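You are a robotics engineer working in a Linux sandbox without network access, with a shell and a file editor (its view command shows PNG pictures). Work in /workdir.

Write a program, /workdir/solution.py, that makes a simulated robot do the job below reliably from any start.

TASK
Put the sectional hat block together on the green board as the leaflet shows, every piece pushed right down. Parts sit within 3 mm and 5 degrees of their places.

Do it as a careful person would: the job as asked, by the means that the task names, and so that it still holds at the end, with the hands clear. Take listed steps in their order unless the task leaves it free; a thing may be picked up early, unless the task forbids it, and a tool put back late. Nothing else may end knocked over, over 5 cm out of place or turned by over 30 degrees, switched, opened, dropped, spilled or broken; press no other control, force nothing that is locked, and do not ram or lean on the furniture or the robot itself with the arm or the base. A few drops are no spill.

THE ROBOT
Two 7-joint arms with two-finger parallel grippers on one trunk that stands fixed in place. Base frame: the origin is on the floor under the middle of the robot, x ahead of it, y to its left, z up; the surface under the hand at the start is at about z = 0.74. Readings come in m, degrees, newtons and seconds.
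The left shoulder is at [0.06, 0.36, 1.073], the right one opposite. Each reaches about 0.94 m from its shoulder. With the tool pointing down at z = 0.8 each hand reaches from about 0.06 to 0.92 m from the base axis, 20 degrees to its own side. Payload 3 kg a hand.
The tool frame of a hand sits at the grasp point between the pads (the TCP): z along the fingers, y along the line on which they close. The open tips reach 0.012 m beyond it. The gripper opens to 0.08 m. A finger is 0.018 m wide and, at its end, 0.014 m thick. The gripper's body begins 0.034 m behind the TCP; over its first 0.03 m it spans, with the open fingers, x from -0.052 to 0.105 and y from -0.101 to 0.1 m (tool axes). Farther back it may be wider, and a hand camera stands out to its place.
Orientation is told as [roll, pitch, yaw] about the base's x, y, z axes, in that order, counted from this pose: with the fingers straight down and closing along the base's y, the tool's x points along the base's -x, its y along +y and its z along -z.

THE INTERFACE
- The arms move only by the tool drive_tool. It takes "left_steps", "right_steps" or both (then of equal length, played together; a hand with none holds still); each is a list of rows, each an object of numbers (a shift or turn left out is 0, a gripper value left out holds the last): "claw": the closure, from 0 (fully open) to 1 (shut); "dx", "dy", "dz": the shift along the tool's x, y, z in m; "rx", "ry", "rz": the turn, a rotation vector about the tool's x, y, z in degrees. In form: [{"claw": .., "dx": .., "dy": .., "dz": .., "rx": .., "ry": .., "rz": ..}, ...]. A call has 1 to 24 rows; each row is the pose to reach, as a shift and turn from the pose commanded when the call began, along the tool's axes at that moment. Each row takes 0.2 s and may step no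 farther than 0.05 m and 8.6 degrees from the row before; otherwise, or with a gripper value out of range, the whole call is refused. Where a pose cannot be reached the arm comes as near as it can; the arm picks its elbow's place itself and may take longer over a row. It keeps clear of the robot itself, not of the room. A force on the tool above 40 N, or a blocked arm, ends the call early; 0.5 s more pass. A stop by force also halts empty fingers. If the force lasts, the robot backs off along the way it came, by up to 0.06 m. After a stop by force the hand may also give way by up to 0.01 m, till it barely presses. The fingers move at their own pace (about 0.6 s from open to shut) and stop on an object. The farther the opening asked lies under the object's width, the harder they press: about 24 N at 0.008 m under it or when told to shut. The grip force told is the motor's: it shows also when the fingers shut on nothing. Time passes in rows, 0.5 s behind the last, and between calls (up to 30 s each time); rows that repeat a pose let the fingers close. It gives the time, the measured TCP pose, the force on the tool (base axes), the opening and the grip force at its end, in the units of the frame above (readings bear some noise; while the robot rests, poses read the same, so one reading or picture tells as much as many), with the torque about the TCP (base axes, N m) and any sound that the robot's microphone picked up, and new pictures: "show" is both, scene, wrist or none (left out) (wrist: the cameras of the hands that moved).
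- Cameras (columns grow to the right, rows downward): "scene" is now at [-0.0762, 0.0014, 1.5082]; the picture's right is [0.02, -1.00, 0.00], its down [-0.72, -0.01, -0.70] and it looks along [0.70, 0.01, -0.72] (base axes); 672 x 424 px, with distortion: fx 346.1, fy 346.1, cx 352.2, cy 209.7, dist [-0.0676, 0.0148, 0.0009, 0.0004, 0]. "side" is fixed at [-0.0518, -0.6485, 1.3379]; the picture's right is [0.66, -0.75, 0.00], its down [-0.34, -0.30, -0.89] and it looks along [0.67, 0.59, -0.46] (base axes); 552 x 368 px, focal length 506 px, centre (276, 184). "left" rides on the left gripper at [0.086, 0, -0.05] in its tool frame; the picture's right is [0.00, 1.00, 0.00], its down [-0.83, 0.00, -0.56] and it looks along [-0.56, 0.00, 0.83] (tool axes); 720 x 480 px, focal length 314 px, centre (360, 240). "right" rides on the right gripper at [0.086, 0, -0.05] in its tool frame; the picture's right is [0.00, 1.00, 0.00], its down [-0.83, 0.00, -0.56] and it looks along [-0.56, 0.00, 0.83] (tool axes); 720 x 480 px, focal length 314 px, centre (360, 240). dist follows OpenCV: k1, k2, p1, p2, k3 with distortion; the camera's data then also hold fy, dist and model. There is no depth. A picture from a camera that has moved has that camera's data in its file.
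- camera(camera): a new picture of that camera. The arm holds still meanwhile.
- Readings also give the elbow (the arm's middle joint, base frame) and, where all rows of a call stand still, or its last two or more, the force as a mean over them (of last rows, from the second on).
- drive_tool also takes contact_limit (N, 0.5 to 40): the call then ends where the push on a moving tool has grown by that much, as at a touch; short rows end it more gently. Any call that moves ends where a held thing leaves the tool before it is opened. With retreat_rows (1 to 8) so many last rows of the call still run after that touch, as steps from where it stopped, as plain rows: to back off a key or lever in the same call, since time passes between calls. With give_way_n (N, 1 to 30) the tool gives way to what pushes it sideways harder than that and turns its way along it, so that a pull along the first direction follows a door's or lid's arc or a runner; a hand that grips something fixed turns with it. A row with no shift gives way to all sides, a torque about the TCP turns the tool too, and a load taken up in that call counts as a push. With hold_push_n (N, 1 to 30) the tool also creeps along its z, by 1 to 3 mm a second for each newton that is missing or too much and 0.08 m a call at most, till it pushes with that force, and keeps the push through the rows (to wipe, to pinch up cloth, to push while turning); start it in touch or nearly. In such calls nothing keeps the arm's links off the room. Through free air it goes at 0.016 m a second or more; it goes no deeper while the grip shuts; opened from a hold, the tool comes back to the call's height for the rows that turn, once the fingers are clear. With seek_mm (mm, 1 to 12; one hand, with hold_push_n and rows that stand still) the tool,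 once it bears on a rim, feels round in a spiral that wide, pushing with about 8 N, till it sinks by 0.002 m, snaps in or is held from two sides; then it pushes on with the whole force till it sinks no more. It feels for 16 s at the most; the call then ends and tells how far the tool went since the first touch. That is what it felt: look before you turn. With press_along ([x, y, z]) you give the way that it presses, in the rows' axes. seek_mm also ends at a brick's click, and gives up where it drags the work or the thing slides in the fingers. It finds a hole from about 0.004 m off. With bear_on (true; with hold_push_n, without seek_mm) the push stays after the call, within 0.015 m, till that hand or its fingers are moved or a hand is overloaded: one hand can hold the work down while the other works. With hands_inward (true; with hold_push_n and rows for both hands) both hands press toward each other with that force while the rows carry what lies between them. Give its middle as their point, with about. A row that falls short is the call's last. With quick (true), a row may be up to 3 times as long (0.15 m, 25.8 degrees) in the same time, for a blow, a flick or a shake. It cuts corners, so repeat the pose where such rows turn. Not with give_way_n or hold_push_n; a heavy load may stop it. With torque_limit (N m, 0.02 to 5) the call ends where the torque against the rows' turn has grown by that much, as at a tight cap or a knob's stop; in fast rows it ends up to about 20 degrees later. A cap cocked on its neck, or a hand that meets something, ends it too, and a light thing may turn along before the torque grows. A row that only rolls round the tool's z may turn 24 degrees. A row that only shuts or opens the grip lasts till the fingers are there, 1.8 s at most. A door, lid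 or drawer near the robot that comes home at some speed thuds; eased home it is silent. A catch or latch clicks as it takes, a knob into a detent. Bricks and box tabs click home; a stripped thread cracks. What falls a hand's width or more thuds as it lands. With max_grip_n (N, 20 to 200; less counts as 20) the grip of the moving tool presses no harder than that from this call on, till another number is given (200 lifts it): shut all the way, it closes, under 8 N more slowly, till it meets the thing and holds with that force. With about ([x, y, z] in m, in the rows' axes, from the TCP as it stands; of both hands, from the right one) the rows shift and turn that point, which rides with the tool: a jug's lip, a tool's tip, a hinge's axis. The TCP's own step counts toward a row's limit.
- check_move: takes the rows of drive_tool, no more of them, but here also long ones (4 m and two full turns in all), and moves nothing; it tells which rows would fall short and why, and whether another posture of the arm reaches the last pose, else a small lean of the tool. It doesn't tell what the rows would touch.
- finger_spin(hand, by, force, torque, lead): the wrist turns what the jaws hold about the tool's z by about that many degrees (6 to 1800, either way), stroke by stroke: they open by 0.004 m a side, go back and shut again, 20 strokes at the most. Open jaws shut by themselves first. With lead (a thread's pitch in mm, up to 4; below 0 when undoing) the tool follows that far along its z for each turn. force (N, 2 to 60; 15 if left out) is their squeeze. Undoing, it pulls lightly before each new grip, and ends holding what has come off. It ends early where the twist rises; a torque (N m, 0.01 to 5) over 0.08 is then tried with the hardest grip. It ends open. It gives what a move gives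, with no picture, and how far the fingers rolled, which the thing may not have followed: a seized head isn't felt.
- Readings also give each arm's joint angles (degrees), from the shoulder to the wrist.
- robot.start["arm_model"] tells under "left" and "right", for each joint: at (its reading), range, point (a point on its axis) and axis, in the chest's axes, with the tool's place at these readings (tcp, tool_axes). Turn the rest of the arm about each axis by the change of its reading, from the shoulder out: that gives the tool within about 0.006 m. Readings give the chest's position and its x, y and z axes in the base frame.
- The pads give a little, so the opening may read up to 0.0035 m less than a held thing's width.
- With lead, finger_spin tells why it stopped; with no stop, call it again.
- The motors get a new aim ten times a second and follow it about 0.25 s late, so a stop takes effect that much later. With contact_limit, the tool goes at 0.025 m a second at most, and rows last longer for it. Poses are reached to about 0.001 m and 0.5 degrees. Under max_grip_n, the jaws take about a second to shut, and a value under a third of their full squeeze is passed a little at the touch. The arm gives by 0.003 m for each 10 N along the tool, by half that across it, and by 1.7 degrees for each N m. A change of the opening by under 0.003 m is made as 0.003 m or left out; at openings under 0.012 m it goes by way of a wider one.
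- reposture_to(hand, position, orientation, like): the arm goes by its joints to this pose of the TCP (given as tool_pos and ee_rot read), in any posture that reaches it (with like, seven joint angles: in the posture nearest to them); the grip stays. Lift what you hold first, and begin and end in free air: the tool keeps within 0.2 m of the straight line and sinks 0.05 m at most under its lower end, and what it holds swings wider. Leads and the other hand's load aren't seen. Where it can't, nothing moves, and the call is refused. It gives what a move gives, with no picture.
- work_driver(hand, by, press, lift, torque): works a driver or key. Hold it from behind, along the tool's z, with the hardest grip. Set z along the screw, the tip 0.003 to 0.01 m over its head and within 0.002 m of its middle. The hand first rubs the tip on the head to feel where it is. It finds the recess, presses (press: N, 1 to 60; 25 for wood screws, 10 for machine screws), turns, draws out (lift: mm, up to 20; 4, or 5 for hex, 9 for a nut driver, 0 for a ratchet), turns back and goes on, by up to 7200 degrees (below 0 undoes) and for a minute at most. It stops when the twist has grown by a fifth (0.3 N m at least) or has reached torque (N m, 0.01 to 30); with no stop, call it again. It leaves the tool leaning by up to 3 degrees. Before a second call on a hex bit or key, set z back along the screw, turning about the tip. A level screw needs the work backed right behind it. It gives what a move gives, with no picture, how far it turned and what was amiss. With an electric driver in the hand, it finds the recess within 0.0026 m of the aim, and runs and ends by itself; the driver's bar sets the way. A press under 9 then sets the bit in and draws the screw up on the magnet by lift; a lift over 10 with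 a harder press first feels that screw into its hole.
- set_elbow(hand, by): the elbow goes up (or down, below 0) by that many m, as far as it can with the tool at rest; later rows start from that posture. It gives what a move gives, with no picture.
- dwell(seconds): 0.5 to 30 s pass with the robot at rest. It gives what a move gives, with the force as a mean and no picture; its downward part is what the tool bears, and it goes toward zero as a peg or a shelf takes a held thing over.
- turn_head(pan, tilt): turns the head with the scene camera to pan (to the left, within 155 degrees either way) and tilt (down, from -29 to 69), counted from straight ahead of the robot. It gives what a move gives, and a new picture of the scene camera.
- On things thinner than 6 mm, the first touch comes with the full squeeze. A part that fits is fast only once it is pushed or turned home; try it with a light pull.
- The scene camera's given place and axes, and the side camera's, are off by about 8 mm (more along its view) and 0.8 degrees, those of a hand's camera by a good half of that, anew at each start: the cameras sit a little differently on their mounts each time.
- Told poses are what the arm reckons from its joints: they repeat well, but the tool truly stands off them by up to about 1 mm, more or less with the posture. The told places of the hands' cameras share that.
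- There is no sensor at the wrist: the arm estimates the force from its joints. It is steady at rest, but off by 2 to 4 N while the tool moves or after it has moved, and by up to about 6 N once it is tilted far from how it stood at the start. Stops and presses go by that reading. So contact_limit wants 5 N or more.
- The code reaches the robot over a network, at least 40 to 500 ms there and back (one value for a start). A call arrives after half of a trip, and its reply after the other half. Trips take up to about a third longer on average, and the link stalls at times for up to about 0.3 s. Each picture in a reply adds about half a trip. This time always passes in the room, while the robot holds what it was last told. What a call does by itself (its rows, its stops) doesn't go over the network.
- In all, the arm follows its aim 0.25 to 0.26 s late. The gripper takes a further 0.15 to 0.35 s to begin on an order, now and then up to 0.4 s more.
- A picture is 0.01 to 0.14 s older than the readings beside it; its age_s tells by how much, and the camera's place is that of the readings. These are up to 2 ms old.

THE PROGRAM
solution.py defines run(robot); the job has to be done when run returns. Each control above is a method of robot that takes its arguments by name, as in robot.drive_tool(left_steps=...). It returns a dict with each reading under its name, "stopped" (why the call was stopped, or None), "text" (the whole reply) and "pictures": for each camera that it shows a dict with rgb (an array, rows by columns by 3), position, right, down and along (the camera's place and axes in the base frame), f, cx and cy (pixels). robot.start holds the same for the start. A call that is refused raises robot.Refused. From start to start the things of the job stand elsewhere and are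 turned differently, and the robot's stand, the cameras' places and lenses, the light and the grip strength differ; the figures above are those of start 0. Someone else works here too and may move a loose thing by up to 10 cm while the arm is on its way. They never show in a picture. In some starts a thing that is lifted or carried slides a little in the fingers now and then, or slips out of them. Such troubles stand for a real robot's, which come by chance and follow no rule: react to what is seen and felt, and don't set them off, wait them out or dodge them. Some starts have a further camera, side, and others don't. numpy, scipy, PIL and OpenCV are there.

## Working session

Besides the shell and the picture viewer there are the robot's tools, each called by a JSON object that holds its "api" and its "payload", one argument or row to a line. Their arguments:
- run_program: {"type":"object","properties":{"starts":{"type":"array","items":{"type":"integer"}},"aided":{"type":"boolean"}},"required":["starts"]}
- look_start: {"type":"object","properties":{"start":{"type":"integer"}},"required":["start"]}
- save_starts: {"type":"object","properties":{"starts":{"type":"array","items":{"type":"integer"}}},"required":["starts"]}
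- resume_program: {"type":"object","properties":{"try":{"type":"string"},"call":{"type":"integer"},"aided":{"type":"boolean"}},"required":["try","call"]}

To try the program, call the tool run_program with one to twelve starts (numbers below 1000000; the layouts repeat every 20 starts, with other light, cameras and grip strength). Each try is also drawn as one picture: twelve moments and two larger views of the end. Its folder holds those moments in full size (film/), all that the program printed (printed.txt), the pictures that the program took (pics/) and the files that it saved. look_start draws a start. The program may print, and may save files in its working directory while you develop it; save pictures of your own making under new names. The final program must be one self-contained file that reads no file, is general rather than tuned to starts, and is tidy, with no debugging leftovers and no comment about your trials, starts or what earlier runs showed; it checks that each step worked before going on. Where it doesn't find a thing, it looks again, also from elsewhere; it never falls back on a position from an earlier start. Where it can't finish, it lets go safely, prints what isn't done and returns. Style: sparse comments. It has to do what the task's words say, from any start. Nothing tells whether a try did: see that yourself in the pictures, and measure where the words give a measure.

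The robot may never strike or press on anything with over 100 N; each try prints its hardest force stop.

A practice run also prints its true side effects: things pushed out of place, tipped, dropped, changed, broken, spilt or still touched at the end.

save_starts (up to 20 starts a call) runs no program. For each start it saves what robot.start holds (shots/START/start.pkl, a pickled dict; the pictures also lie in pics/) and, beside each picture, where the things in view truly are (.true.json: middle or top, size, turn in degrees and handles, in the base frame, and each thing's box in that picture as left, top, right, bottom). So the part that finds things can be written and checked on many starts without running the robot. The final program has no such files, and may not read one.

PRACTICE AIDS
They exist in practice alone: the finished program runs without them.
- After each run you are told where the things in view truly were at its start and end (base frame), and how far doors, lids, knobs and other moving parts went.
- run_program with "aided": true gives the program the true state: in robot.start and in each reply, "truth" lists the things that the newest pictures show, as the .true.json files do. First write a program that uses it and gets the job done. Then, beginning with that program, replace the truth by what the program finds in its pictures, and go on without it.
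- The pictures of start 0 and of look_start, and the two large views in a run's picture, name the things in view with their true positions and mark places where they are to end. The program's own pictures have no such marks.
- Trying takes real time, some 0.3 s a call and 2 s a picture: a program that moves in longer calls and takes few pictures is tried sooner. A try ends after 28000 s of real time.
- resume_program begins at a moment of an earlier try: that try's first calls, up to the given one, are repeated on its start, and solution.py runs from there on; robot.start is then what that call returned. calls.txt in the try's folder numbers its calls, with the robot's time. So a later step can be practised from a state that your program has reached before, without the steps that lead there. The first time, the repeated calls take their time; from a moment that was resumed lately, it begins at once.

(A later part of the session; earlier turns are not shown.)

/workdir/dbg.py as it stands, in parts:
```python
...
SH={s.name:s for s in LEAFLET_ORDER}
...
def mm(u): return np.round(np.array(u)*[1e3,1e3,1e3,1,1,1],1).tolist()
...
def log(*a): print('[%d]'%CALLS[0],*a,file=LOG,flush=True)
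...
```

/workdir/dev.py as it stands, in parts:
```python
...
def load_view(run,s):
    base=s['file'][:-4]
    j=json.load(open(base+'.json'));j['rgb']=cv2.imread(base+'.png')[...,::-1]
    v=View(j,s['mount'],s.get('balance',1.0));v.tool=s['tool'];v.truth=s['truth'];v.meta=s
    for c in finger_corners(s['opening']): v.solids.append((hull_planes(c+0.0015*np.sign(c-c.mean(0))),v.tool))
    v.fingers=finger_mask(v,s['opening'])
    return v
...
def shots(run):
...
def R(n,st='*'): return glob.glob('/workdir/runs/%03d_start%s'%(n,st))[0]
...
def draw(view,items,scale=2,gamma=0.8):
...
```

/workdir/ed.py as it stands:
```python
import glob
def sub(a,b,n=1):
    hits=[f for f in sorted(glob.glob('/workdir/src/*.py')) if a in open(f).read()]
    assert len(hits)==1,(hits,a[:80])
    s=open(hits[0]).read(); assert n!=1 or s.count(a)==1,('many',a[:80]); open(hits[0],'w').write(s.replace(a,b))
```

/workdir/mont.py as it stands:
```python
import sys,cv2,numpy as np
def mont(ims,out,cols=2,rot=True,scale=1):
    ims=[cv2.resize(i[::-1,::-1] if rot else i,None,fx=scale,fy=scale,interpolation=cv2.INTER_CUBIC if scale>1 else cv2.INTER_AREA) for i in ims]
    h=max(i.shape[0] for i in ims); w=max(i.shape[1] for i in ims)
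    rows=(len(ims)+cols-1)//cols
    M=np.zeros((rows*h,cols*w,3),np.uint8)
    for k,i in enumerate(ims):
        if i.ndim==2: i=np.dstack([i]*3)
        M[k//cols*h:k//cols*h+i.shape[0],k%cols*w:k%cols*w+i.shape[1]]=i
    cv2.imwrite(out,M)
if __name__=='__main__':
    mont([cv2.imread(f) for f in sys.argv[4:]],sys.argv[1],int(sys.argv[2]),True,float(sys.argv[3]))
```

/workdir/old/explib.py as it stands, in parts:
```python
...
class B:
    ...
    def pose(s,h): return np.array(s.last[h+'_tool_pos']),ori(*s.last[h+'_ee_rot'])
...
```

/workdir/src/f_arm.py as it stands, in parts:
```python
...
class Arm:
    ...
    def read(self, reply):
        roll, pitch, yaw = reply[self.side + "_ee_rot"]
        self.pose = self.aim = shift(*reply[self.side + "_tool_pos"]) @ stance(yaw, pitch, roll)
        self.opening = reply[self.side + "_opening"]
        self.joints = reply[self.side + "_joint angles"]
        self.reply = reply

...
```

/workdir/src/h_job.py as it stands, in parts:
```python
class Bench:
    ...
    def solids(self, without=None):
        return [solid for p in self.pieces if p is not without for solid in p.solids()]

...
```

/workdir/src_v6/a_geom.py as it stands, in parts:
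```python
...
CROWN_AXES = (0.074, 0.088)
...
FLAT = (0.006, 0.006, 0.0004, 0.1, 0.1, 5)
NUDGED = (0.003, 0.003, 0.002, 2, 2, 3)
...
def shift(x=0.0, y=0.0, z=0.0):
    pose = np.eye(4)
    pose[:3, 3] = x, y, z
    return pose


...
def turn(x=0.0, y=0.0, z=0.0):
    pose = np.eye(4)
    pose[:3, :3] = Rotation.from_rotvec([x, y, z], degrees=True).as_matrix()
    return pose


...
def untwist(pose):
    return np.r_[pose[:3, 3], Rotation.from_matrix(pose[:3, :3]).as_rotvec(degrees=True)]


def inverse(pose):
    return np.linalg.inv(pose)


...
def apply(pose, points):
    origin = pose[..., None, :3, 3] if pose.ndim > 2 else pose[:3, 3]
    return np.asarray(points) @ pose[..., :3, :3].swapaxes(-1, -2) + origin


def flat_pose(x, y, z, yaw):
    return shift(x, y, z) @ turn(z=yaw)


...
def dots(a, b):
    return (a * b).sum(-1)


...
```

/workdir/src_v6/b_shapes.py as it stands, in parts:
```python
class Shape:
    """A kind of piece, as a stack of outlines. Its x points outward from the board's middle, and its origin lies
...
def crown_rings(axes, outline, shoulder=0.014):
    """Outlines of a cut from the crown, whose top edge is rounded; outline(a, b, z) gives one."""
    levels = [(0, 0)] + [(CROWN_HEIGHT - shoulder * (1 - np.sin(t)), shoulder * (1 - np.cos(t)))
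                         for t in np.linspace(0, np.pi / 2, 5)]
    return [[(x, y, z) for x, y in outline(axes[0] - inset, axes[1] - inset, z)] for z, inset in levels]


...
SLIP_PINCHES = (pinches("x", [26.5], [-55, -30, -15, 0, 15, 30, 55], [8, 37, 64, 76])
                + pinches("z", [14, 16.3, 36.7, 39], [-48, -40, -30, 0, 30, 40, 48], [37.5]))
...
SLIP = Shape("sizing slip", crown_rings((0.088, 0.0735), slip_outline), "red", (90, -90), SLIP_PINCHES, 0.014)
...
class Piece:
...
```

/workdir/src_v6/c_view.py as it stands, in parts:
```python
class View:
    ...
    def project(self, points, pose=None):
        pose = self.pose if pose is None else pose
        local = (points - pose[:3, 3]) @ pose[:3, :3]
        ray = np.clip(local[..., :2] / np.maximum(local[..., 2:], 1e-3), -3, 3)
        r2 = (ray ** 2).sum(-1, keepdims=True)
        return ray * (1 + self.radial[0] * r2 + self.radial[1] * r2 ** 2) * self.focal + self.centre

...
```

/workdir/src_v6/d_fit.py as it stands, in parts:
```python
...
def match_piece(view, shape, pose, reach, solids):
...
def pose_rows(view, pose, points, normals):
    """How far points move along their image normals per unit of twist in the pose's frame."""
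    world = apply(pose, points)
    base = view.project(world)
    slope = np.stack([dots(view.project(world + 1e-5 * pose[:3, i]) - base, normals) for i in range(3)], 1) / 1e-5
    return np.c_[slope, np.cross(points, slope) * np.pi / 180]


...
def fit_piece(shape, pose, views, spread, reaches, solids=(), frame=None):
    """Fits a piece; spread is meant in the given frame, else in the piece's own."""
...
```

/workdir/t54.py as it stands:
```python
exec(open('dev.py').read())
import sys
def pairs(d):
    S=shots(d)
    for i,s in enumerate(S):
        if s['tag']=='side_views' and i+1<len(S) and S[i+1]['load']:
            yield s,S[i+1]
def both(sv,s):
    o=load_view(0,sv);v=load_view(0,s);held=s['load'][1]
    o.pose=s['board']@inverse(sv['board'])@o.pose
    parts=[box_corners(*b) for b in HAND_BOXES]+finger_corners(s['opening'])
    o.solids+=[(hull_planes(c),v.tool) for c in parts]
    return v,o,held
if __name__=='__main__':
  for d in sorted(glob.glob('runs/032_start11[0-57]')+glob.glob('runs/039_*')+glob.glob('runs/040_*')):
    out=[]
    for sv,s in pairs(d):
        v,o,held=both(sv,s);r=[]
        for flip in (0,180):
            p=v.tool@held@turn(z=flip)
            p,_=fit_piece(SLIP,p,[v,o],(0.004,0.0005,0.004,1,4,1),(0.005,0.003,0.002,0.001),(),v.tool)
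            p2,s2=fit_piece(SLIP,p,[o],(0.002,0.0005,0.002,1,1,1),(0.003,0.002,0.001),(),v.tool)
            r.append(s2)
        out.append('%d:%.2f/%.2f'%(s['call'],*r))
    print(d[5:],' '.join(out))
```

```bash
cd /workdir && python - <<'E'
import json,glob
j=json.load(open(glob.glob('shots/0/pics/*right.true.json')[0]))
for t in (j if isinstance(j,list) else j.get('things',j)):
    if 'slip' in t['name']: print(t)
E
cat > t55.py <<'E'
exec(open('t54.py').read().split("if __name__")[0])
def excess(view,pose,solids=()):
    ms=match_piece(view,SLIP,pose,0.003,solids)
    if not ms: return None
    m=ms[0];eye=apply(inverse(pose),view.pose[:3,3])
    e=dots(m.pixels-view.project(apply(pose,m.points)),m.normals)
    rows=pose_rows(view,pose,m.points,m.normals)
    P=m.points;r=[]
    for sel,ax in (((P[:,1]>.06)&(P[:,2]>.012)&(P[:,2]<.06),1),((P[:,1]<-.06)&(P[:,2]>.012)&(P[:,2]<.06),1),((P[:,2]>.0745)&(np.abs(P[:,1])<.05),2),((P[:,2]<.0005)&(np.abs(P[:,1])<.06),2)):
        sel=sel&(m.strength>.4)
        r.append(np.median(e[sel]/np.abs(rows[sel,ax]))*1e3 if sel.sum()>3 else np.nan)
    return eye,r
if __name__=='__main__':
  for d in sorted(glob.glob('runs/039_*')+glob.glob('runs/040_*')):
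    for sv,s in pairs(d):
        v,o,held=both(sv,s)
        p,_=fit_piece(SLIP,v.tool@held,[v,o],(0.004,0.0005,0.004,1,4,1),(0.005,0.003,0.002,0.001),(),v.tool)
        eye,r=excess(o,p)
        print(d[-3:],s['call'],(eye*1e3).round(),'len %.1f h %.1f'%(r[0]+r[1],r[2]+r[3]),np.round(r,1))
E
python t55.py
```

```text
{'name': 'sizing slip', 'centre': [0.64, -0.362, 0.782], 'size': [0.006, 0.143, 0.075], 'yaw': -90.0, 'tilt': 0, 'foot_top_z': [0.745, 0.82], 'box': [338, 220, 348, 341]}
{'name': 'sizing slip', 'centre': [0.64, -0.398, 0.782], 'size': [0.006, 0.143, 0.075], 'yaw': -90.0, 'tilt': 0, 'foot_top_z': [0.745, 0.82], 'box': [303, 220, 324, 341]}
{'name': 'slip holder', 'centre': [0.64, -0.38, 0.751], 'size': [0.062, 0.09, 0.022], 'yaw': -90.0, 'tilt': 0, 'foot_top_z': [0.74, 0.762], 'box': [304, 235, 355, 298]}
110 340 [-248.    4.  271.] len 0.8 h nan [ 0.4  0.4  nan -2.7]
110 379 [244.  -4. 275.] len 1.2 h -1.4 [ 0.8  0.3  0.5 -1.9]
112 344 [251.   7. 272.] len 0.7 h nan [ 0.3  0.5  nan -0.8]
112 379 [-253.   -5.  271.] len nan h -2.2 [-0.1  nan -2.  -0.3]
113 321 [248.   6. 272.] len 1.4 h nan [ 0.8  0.6  nan -0.9]
113 356 [-251.   -6.  270.] len nan h -1.7 [-0.2  nan -1.  -0.7]
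114 334 [-252.    3.  266.] len 0.7 h nan [ 0.3  0.4  nan -0.3]
114 367 [252.  -1. 267.] len 1.2 h -2.7 [-0.5  1.7 -2.  -0.7]
116 363 [-252.    1.  268.] len 1.5 h nan [ 1.7 -0.2  nan -1.4]
116 395 [252.  -1. 263.] len 0.7 h nan [ 0.6  0.   nan -0.7]
117 338 [243.   2. 266.] len 1.3 h nan [ 0.5  0.8  nan -2.4]
117 371 [-245.   -1.  267.] len nan h nan [ 0.1  nan  nan -0.5]
120 309 [248.   1. 279.] len 0.9 h nan [-0.2  1.1  nan -3.3]
120 344 [-249.    3.  277.] len nan h -2.9 [-0.   nan -0.2 -2.7]
121 382 [252.   1. 275.] len 0.7 h nan [-0.5  1.3  nan -1. ]
121 415 [-252.    0.  271.] len 0.4 h nan [ 0.1  0.3  nan -2.3]
122 342 [-238.   -3.  272.] len 1.2 h nan [ 1.9 -0.6  nan -2.5]
122 376 [243.   3. 268.] len 1.2 h nan [ 1.2 -0.1  nan -3.7]
123 469 [250.   1. 270.] len 0.7 h -1.1 [ 0.1  0.6 -0.4 -0.7]
123 550 [-245.   -4.  273.] len nan h -1.2 [-0.1  nan -0.1 -1.1]
123 587 [246.   1. 268.] len 1.0 h nan [ 0.1  0.9  nan -1.2]
124 363 [255.  -4. 272.] len 0.8 h -2.4 [ 2.3 -1.5 -1.1 -1.2]
124 483 [252.   6. 274.] len nan h -3.1 [ nan  0.1  0.1 -3.2]
124 488 [251.   5. 275.] len nan h nan [ nan  0.  -0.1  nan]
124 496 [248.   2. 277.] len nan h nan [ nan  0.  -0.1  nan]
124 504 [249.   5. 277.] len nan h nan [ nan -0.  -0.2  nan]
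124 512 [249.   2. 275.] len nan h nan [ nan  0.  -0.2  nan]
124 648 [253.  13. 273.] len nan h -3.1 [ nan  0.2 -0.1 -3. ]
125 358 [-260.   -0.  275.] len 0.9 h nan [ 0.4  0.5  nan -1.5]
125 392 [255.  -1. 280.] len 0.9 h -2.7 [ 0.6  0.2 -0.1 -2.6]
126 318 [242.  -1. 274.] len 1.1 h nan [-0.1  1.2  nan -2. ]
126 353 [-245.    3.  272.] len 1.2 h nan [-0.   1.3  nan -1.1]
127 309 [246.   1. 266.] len 0.9 h nan [ 0.   0.9  nan -2.2]
127 344 [-242.    1.  270.] len nan h -3.2 [ 0.1  nan  0.  -3.2]
128 332 [254.   6. 266.] len 1.3 h nan [ 1.   0.3  nan -0.6]
128 367 [-254.    1.  266.] len 0.8 h nan [ 0.4  0.4  nan -0.9]
```

```bash
cd /workdir && cat > t56.py <<'E'
exec(open('dev.py').read())
S=shots(R(40,'123'));ims=[]
def mk(a=0.074,taper=0.0018,th=0.008,ch=0.002):
    rings=crown_rings((0.088,a),slip_outline)
    if taper:
        foot=[(x+taper*np.sign(0.0265-x),y-ch*np.sign(y),0) for x,y,_ in rings[0]]
        rings=[foot,[(x,y,th) for x,y,_ in rings[0]],*rings[1:]]
    return Shape('s',rings,'red',(90,-90),SLIP_PINCHES[:1],0.014)
s=[s for s in S if s['call']==527][0];v=load_view(0,s)
sh=mk()
p=v.tool@s['load'][1]@turn(z=180)
p,sup=fit_piece(sh,p,[v],(0.003,0.001,0.003,2,2,2),(0.005,0.003,0.002,0.001),(),v.tool);print(sup,mm(untwist(inverse(v.tool@s['load'][1]@turn(z=180))@p)))
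im=draw(v,[(sh.points,p)],4)
h,w=im.shape[:2];im=im[::-1,::-1]
a=im[1050:1500,550:1250];b=im[1050:1500,1650:2350];c=im[0:250,950:1650];d=im[0:250,1400:2100]
cv2.imwrite('tmp/m.png',np.vstack([np.hstack([c,d]),np.hstack([a,b])]))
E
python t56.py
```

```text
0.8539460915958086 [0.6, -1.7, -0.6, 0.1, 0.0, 0.0]
```

View /workdir/tmp/m.png

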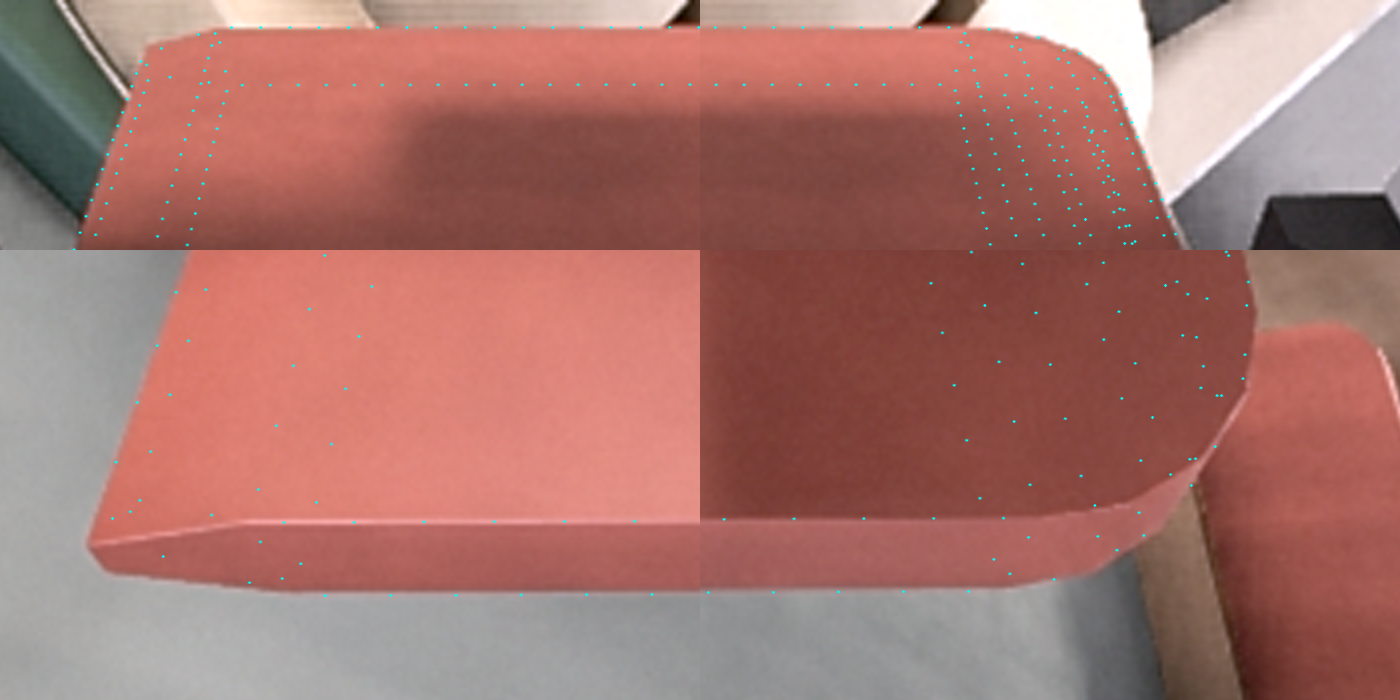

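```bash
cd /workdir && cat > /tmp/p.py <<'E'
from ed import sub
sub('''def wedge_rings():''','''def slip_rings():
    foot, *rest = crown_rings(CROWN_AXES[::-1], slip_outline)
    return [[(x + 0.6 * (0.0265 - x), y, 0) for x, y, _ in foot], [(x, y, 0.0075) for x, y, _ in foot], *rest]


def wedge_rings():''')
sub('crown_rings((0.088, 0.0735), slip_outline)','slip_rings()')
E
PYTHONPATH=. python /tmp/p.py; cat > t57.py <<'E'
exec(open('t55.py').read().split("if __name__")[0])
import re
for d in sorted(glob.glob('runs/02[68]*')+glob.glob('runs/03[02]*')+glob.glob('runs/040*')):
    L=open(d+'/log.txt').read()
    F=re.findall(r'\[(\d+)\]   found sizing slip \((\S+) (\S+) (\S+)\) yaw (\S+) tilt (\S+) (\S+) (\S+)',L)
    F=[f for f in F if abs(float(f[6]))>20]
    if not F: continue
    S=shots(d)
    for f in F[:7]:
        c=int(f[0]);x,y,z,yaw,tx,ty=map(float,f[1:7])
        p=flat_pose(x/1e3,y/1e3,z/1e3,yaw)@turn(tx,ty)
        V=[s for s in S if s['call']<=c and s['tag']=='scan'][-5:];views=[load_view(0,s) for s in V]
        sol=[q for a,b,k in V[-1]['pieces'] for q in Piece(SH[a],b).solids()]
        r=[]
        for flip in (0,180):
            q=p@turn(z=flip);q,s=fit_piece(SLIP,q,views,FLAT if z<745 and abs(ty)>85 else NUDGED,(0.004,0.003,0.002,0.002),sol,shift(*apply(q,SLIP.core)))
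            E=[]
            for v in views:
                for m in match_piece(v,SLIP,q,0.003,sol):
                    e=dots(m.pixels-v.project(apply(q,m.points)),m.normals);k=(np.abs(m.points[:,1])>.062)&(m.strength>.5)
                    E+=list(e[k])
            r+=[s,np.mean(np.minimum(np.abs(E),1.5)),q[2,3]*1e3]
        print(d[5:],c,'ty %.0f'%ty,'as found %.2f e%.2f z%.1f  flipped %.2f e%.2f z%.1f'%tuple(r))
E
python t57.py
```

```text
Traceback (most recent call last):
  File "/workdir/t57.py", line 1, in <module>
    exec(open('t55.py').read().split("if __name__")[0])
    ~~~~^^^^^^^^^^^^^^^^^^^^^^^^^^^^^^^^^^^^^^^^^^^^^^^
  File "<string>", line 1
    exec(open('t54.py').read().split("
                                     ^
SyntaxError: unterminated string literal (detected at line 1)
```

```bash
cd /workdir && ls && wc -l src/*
```

```text
aid.py
build.sh
cal0.pkl
dbg.py
dev.py
e1.py
e2.py
e3.py
e4.py
e5.py
e6.py
e7.py
e8.py
ed.py
exp1.py
final_v1.py
g.sh
inject.py
joints.txt
log.txt
mkres.py
mont.py
old
pics
res.py
runs
shots
show.py
solution.py
src
src_v1
src_v2
src_v3
src_v4
src_v5
src_v6
start0
strip.py
t19.py
t20.py
t21.py
t30.py
t31.py
t32.py
t33.py
t34.py
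t40.py
t41.py
t42.py
t43.py
t50.py
t51.py
t52.py
t53.py
t54.py
t55.py
t56.py
t57.py
t_board.py
t_p2.py
t_plan.py
tmp
  140 src/a_geom.py
   48 src/aa_hand.py
  213 src/b_shapes.py
  125 src/c_view.py
  132 src/d_fit.py
  135 src/e_find.py
  236 src/f_arm.py
  253 src/g_plan.py
  542 src/h_job.py
 1824 total
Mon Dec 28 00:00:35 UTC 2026 run031: final_v1.py 10/10 unaided starts 100-109
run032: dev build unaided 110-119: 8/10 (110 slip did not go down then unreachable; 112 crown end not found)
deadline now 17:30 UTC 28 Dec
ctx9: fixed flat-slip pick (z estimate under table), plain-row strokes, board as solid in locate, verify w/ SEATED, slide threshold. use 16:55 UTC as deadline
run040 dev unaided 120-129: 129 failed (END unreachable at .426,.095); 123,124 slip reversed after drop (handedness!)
```

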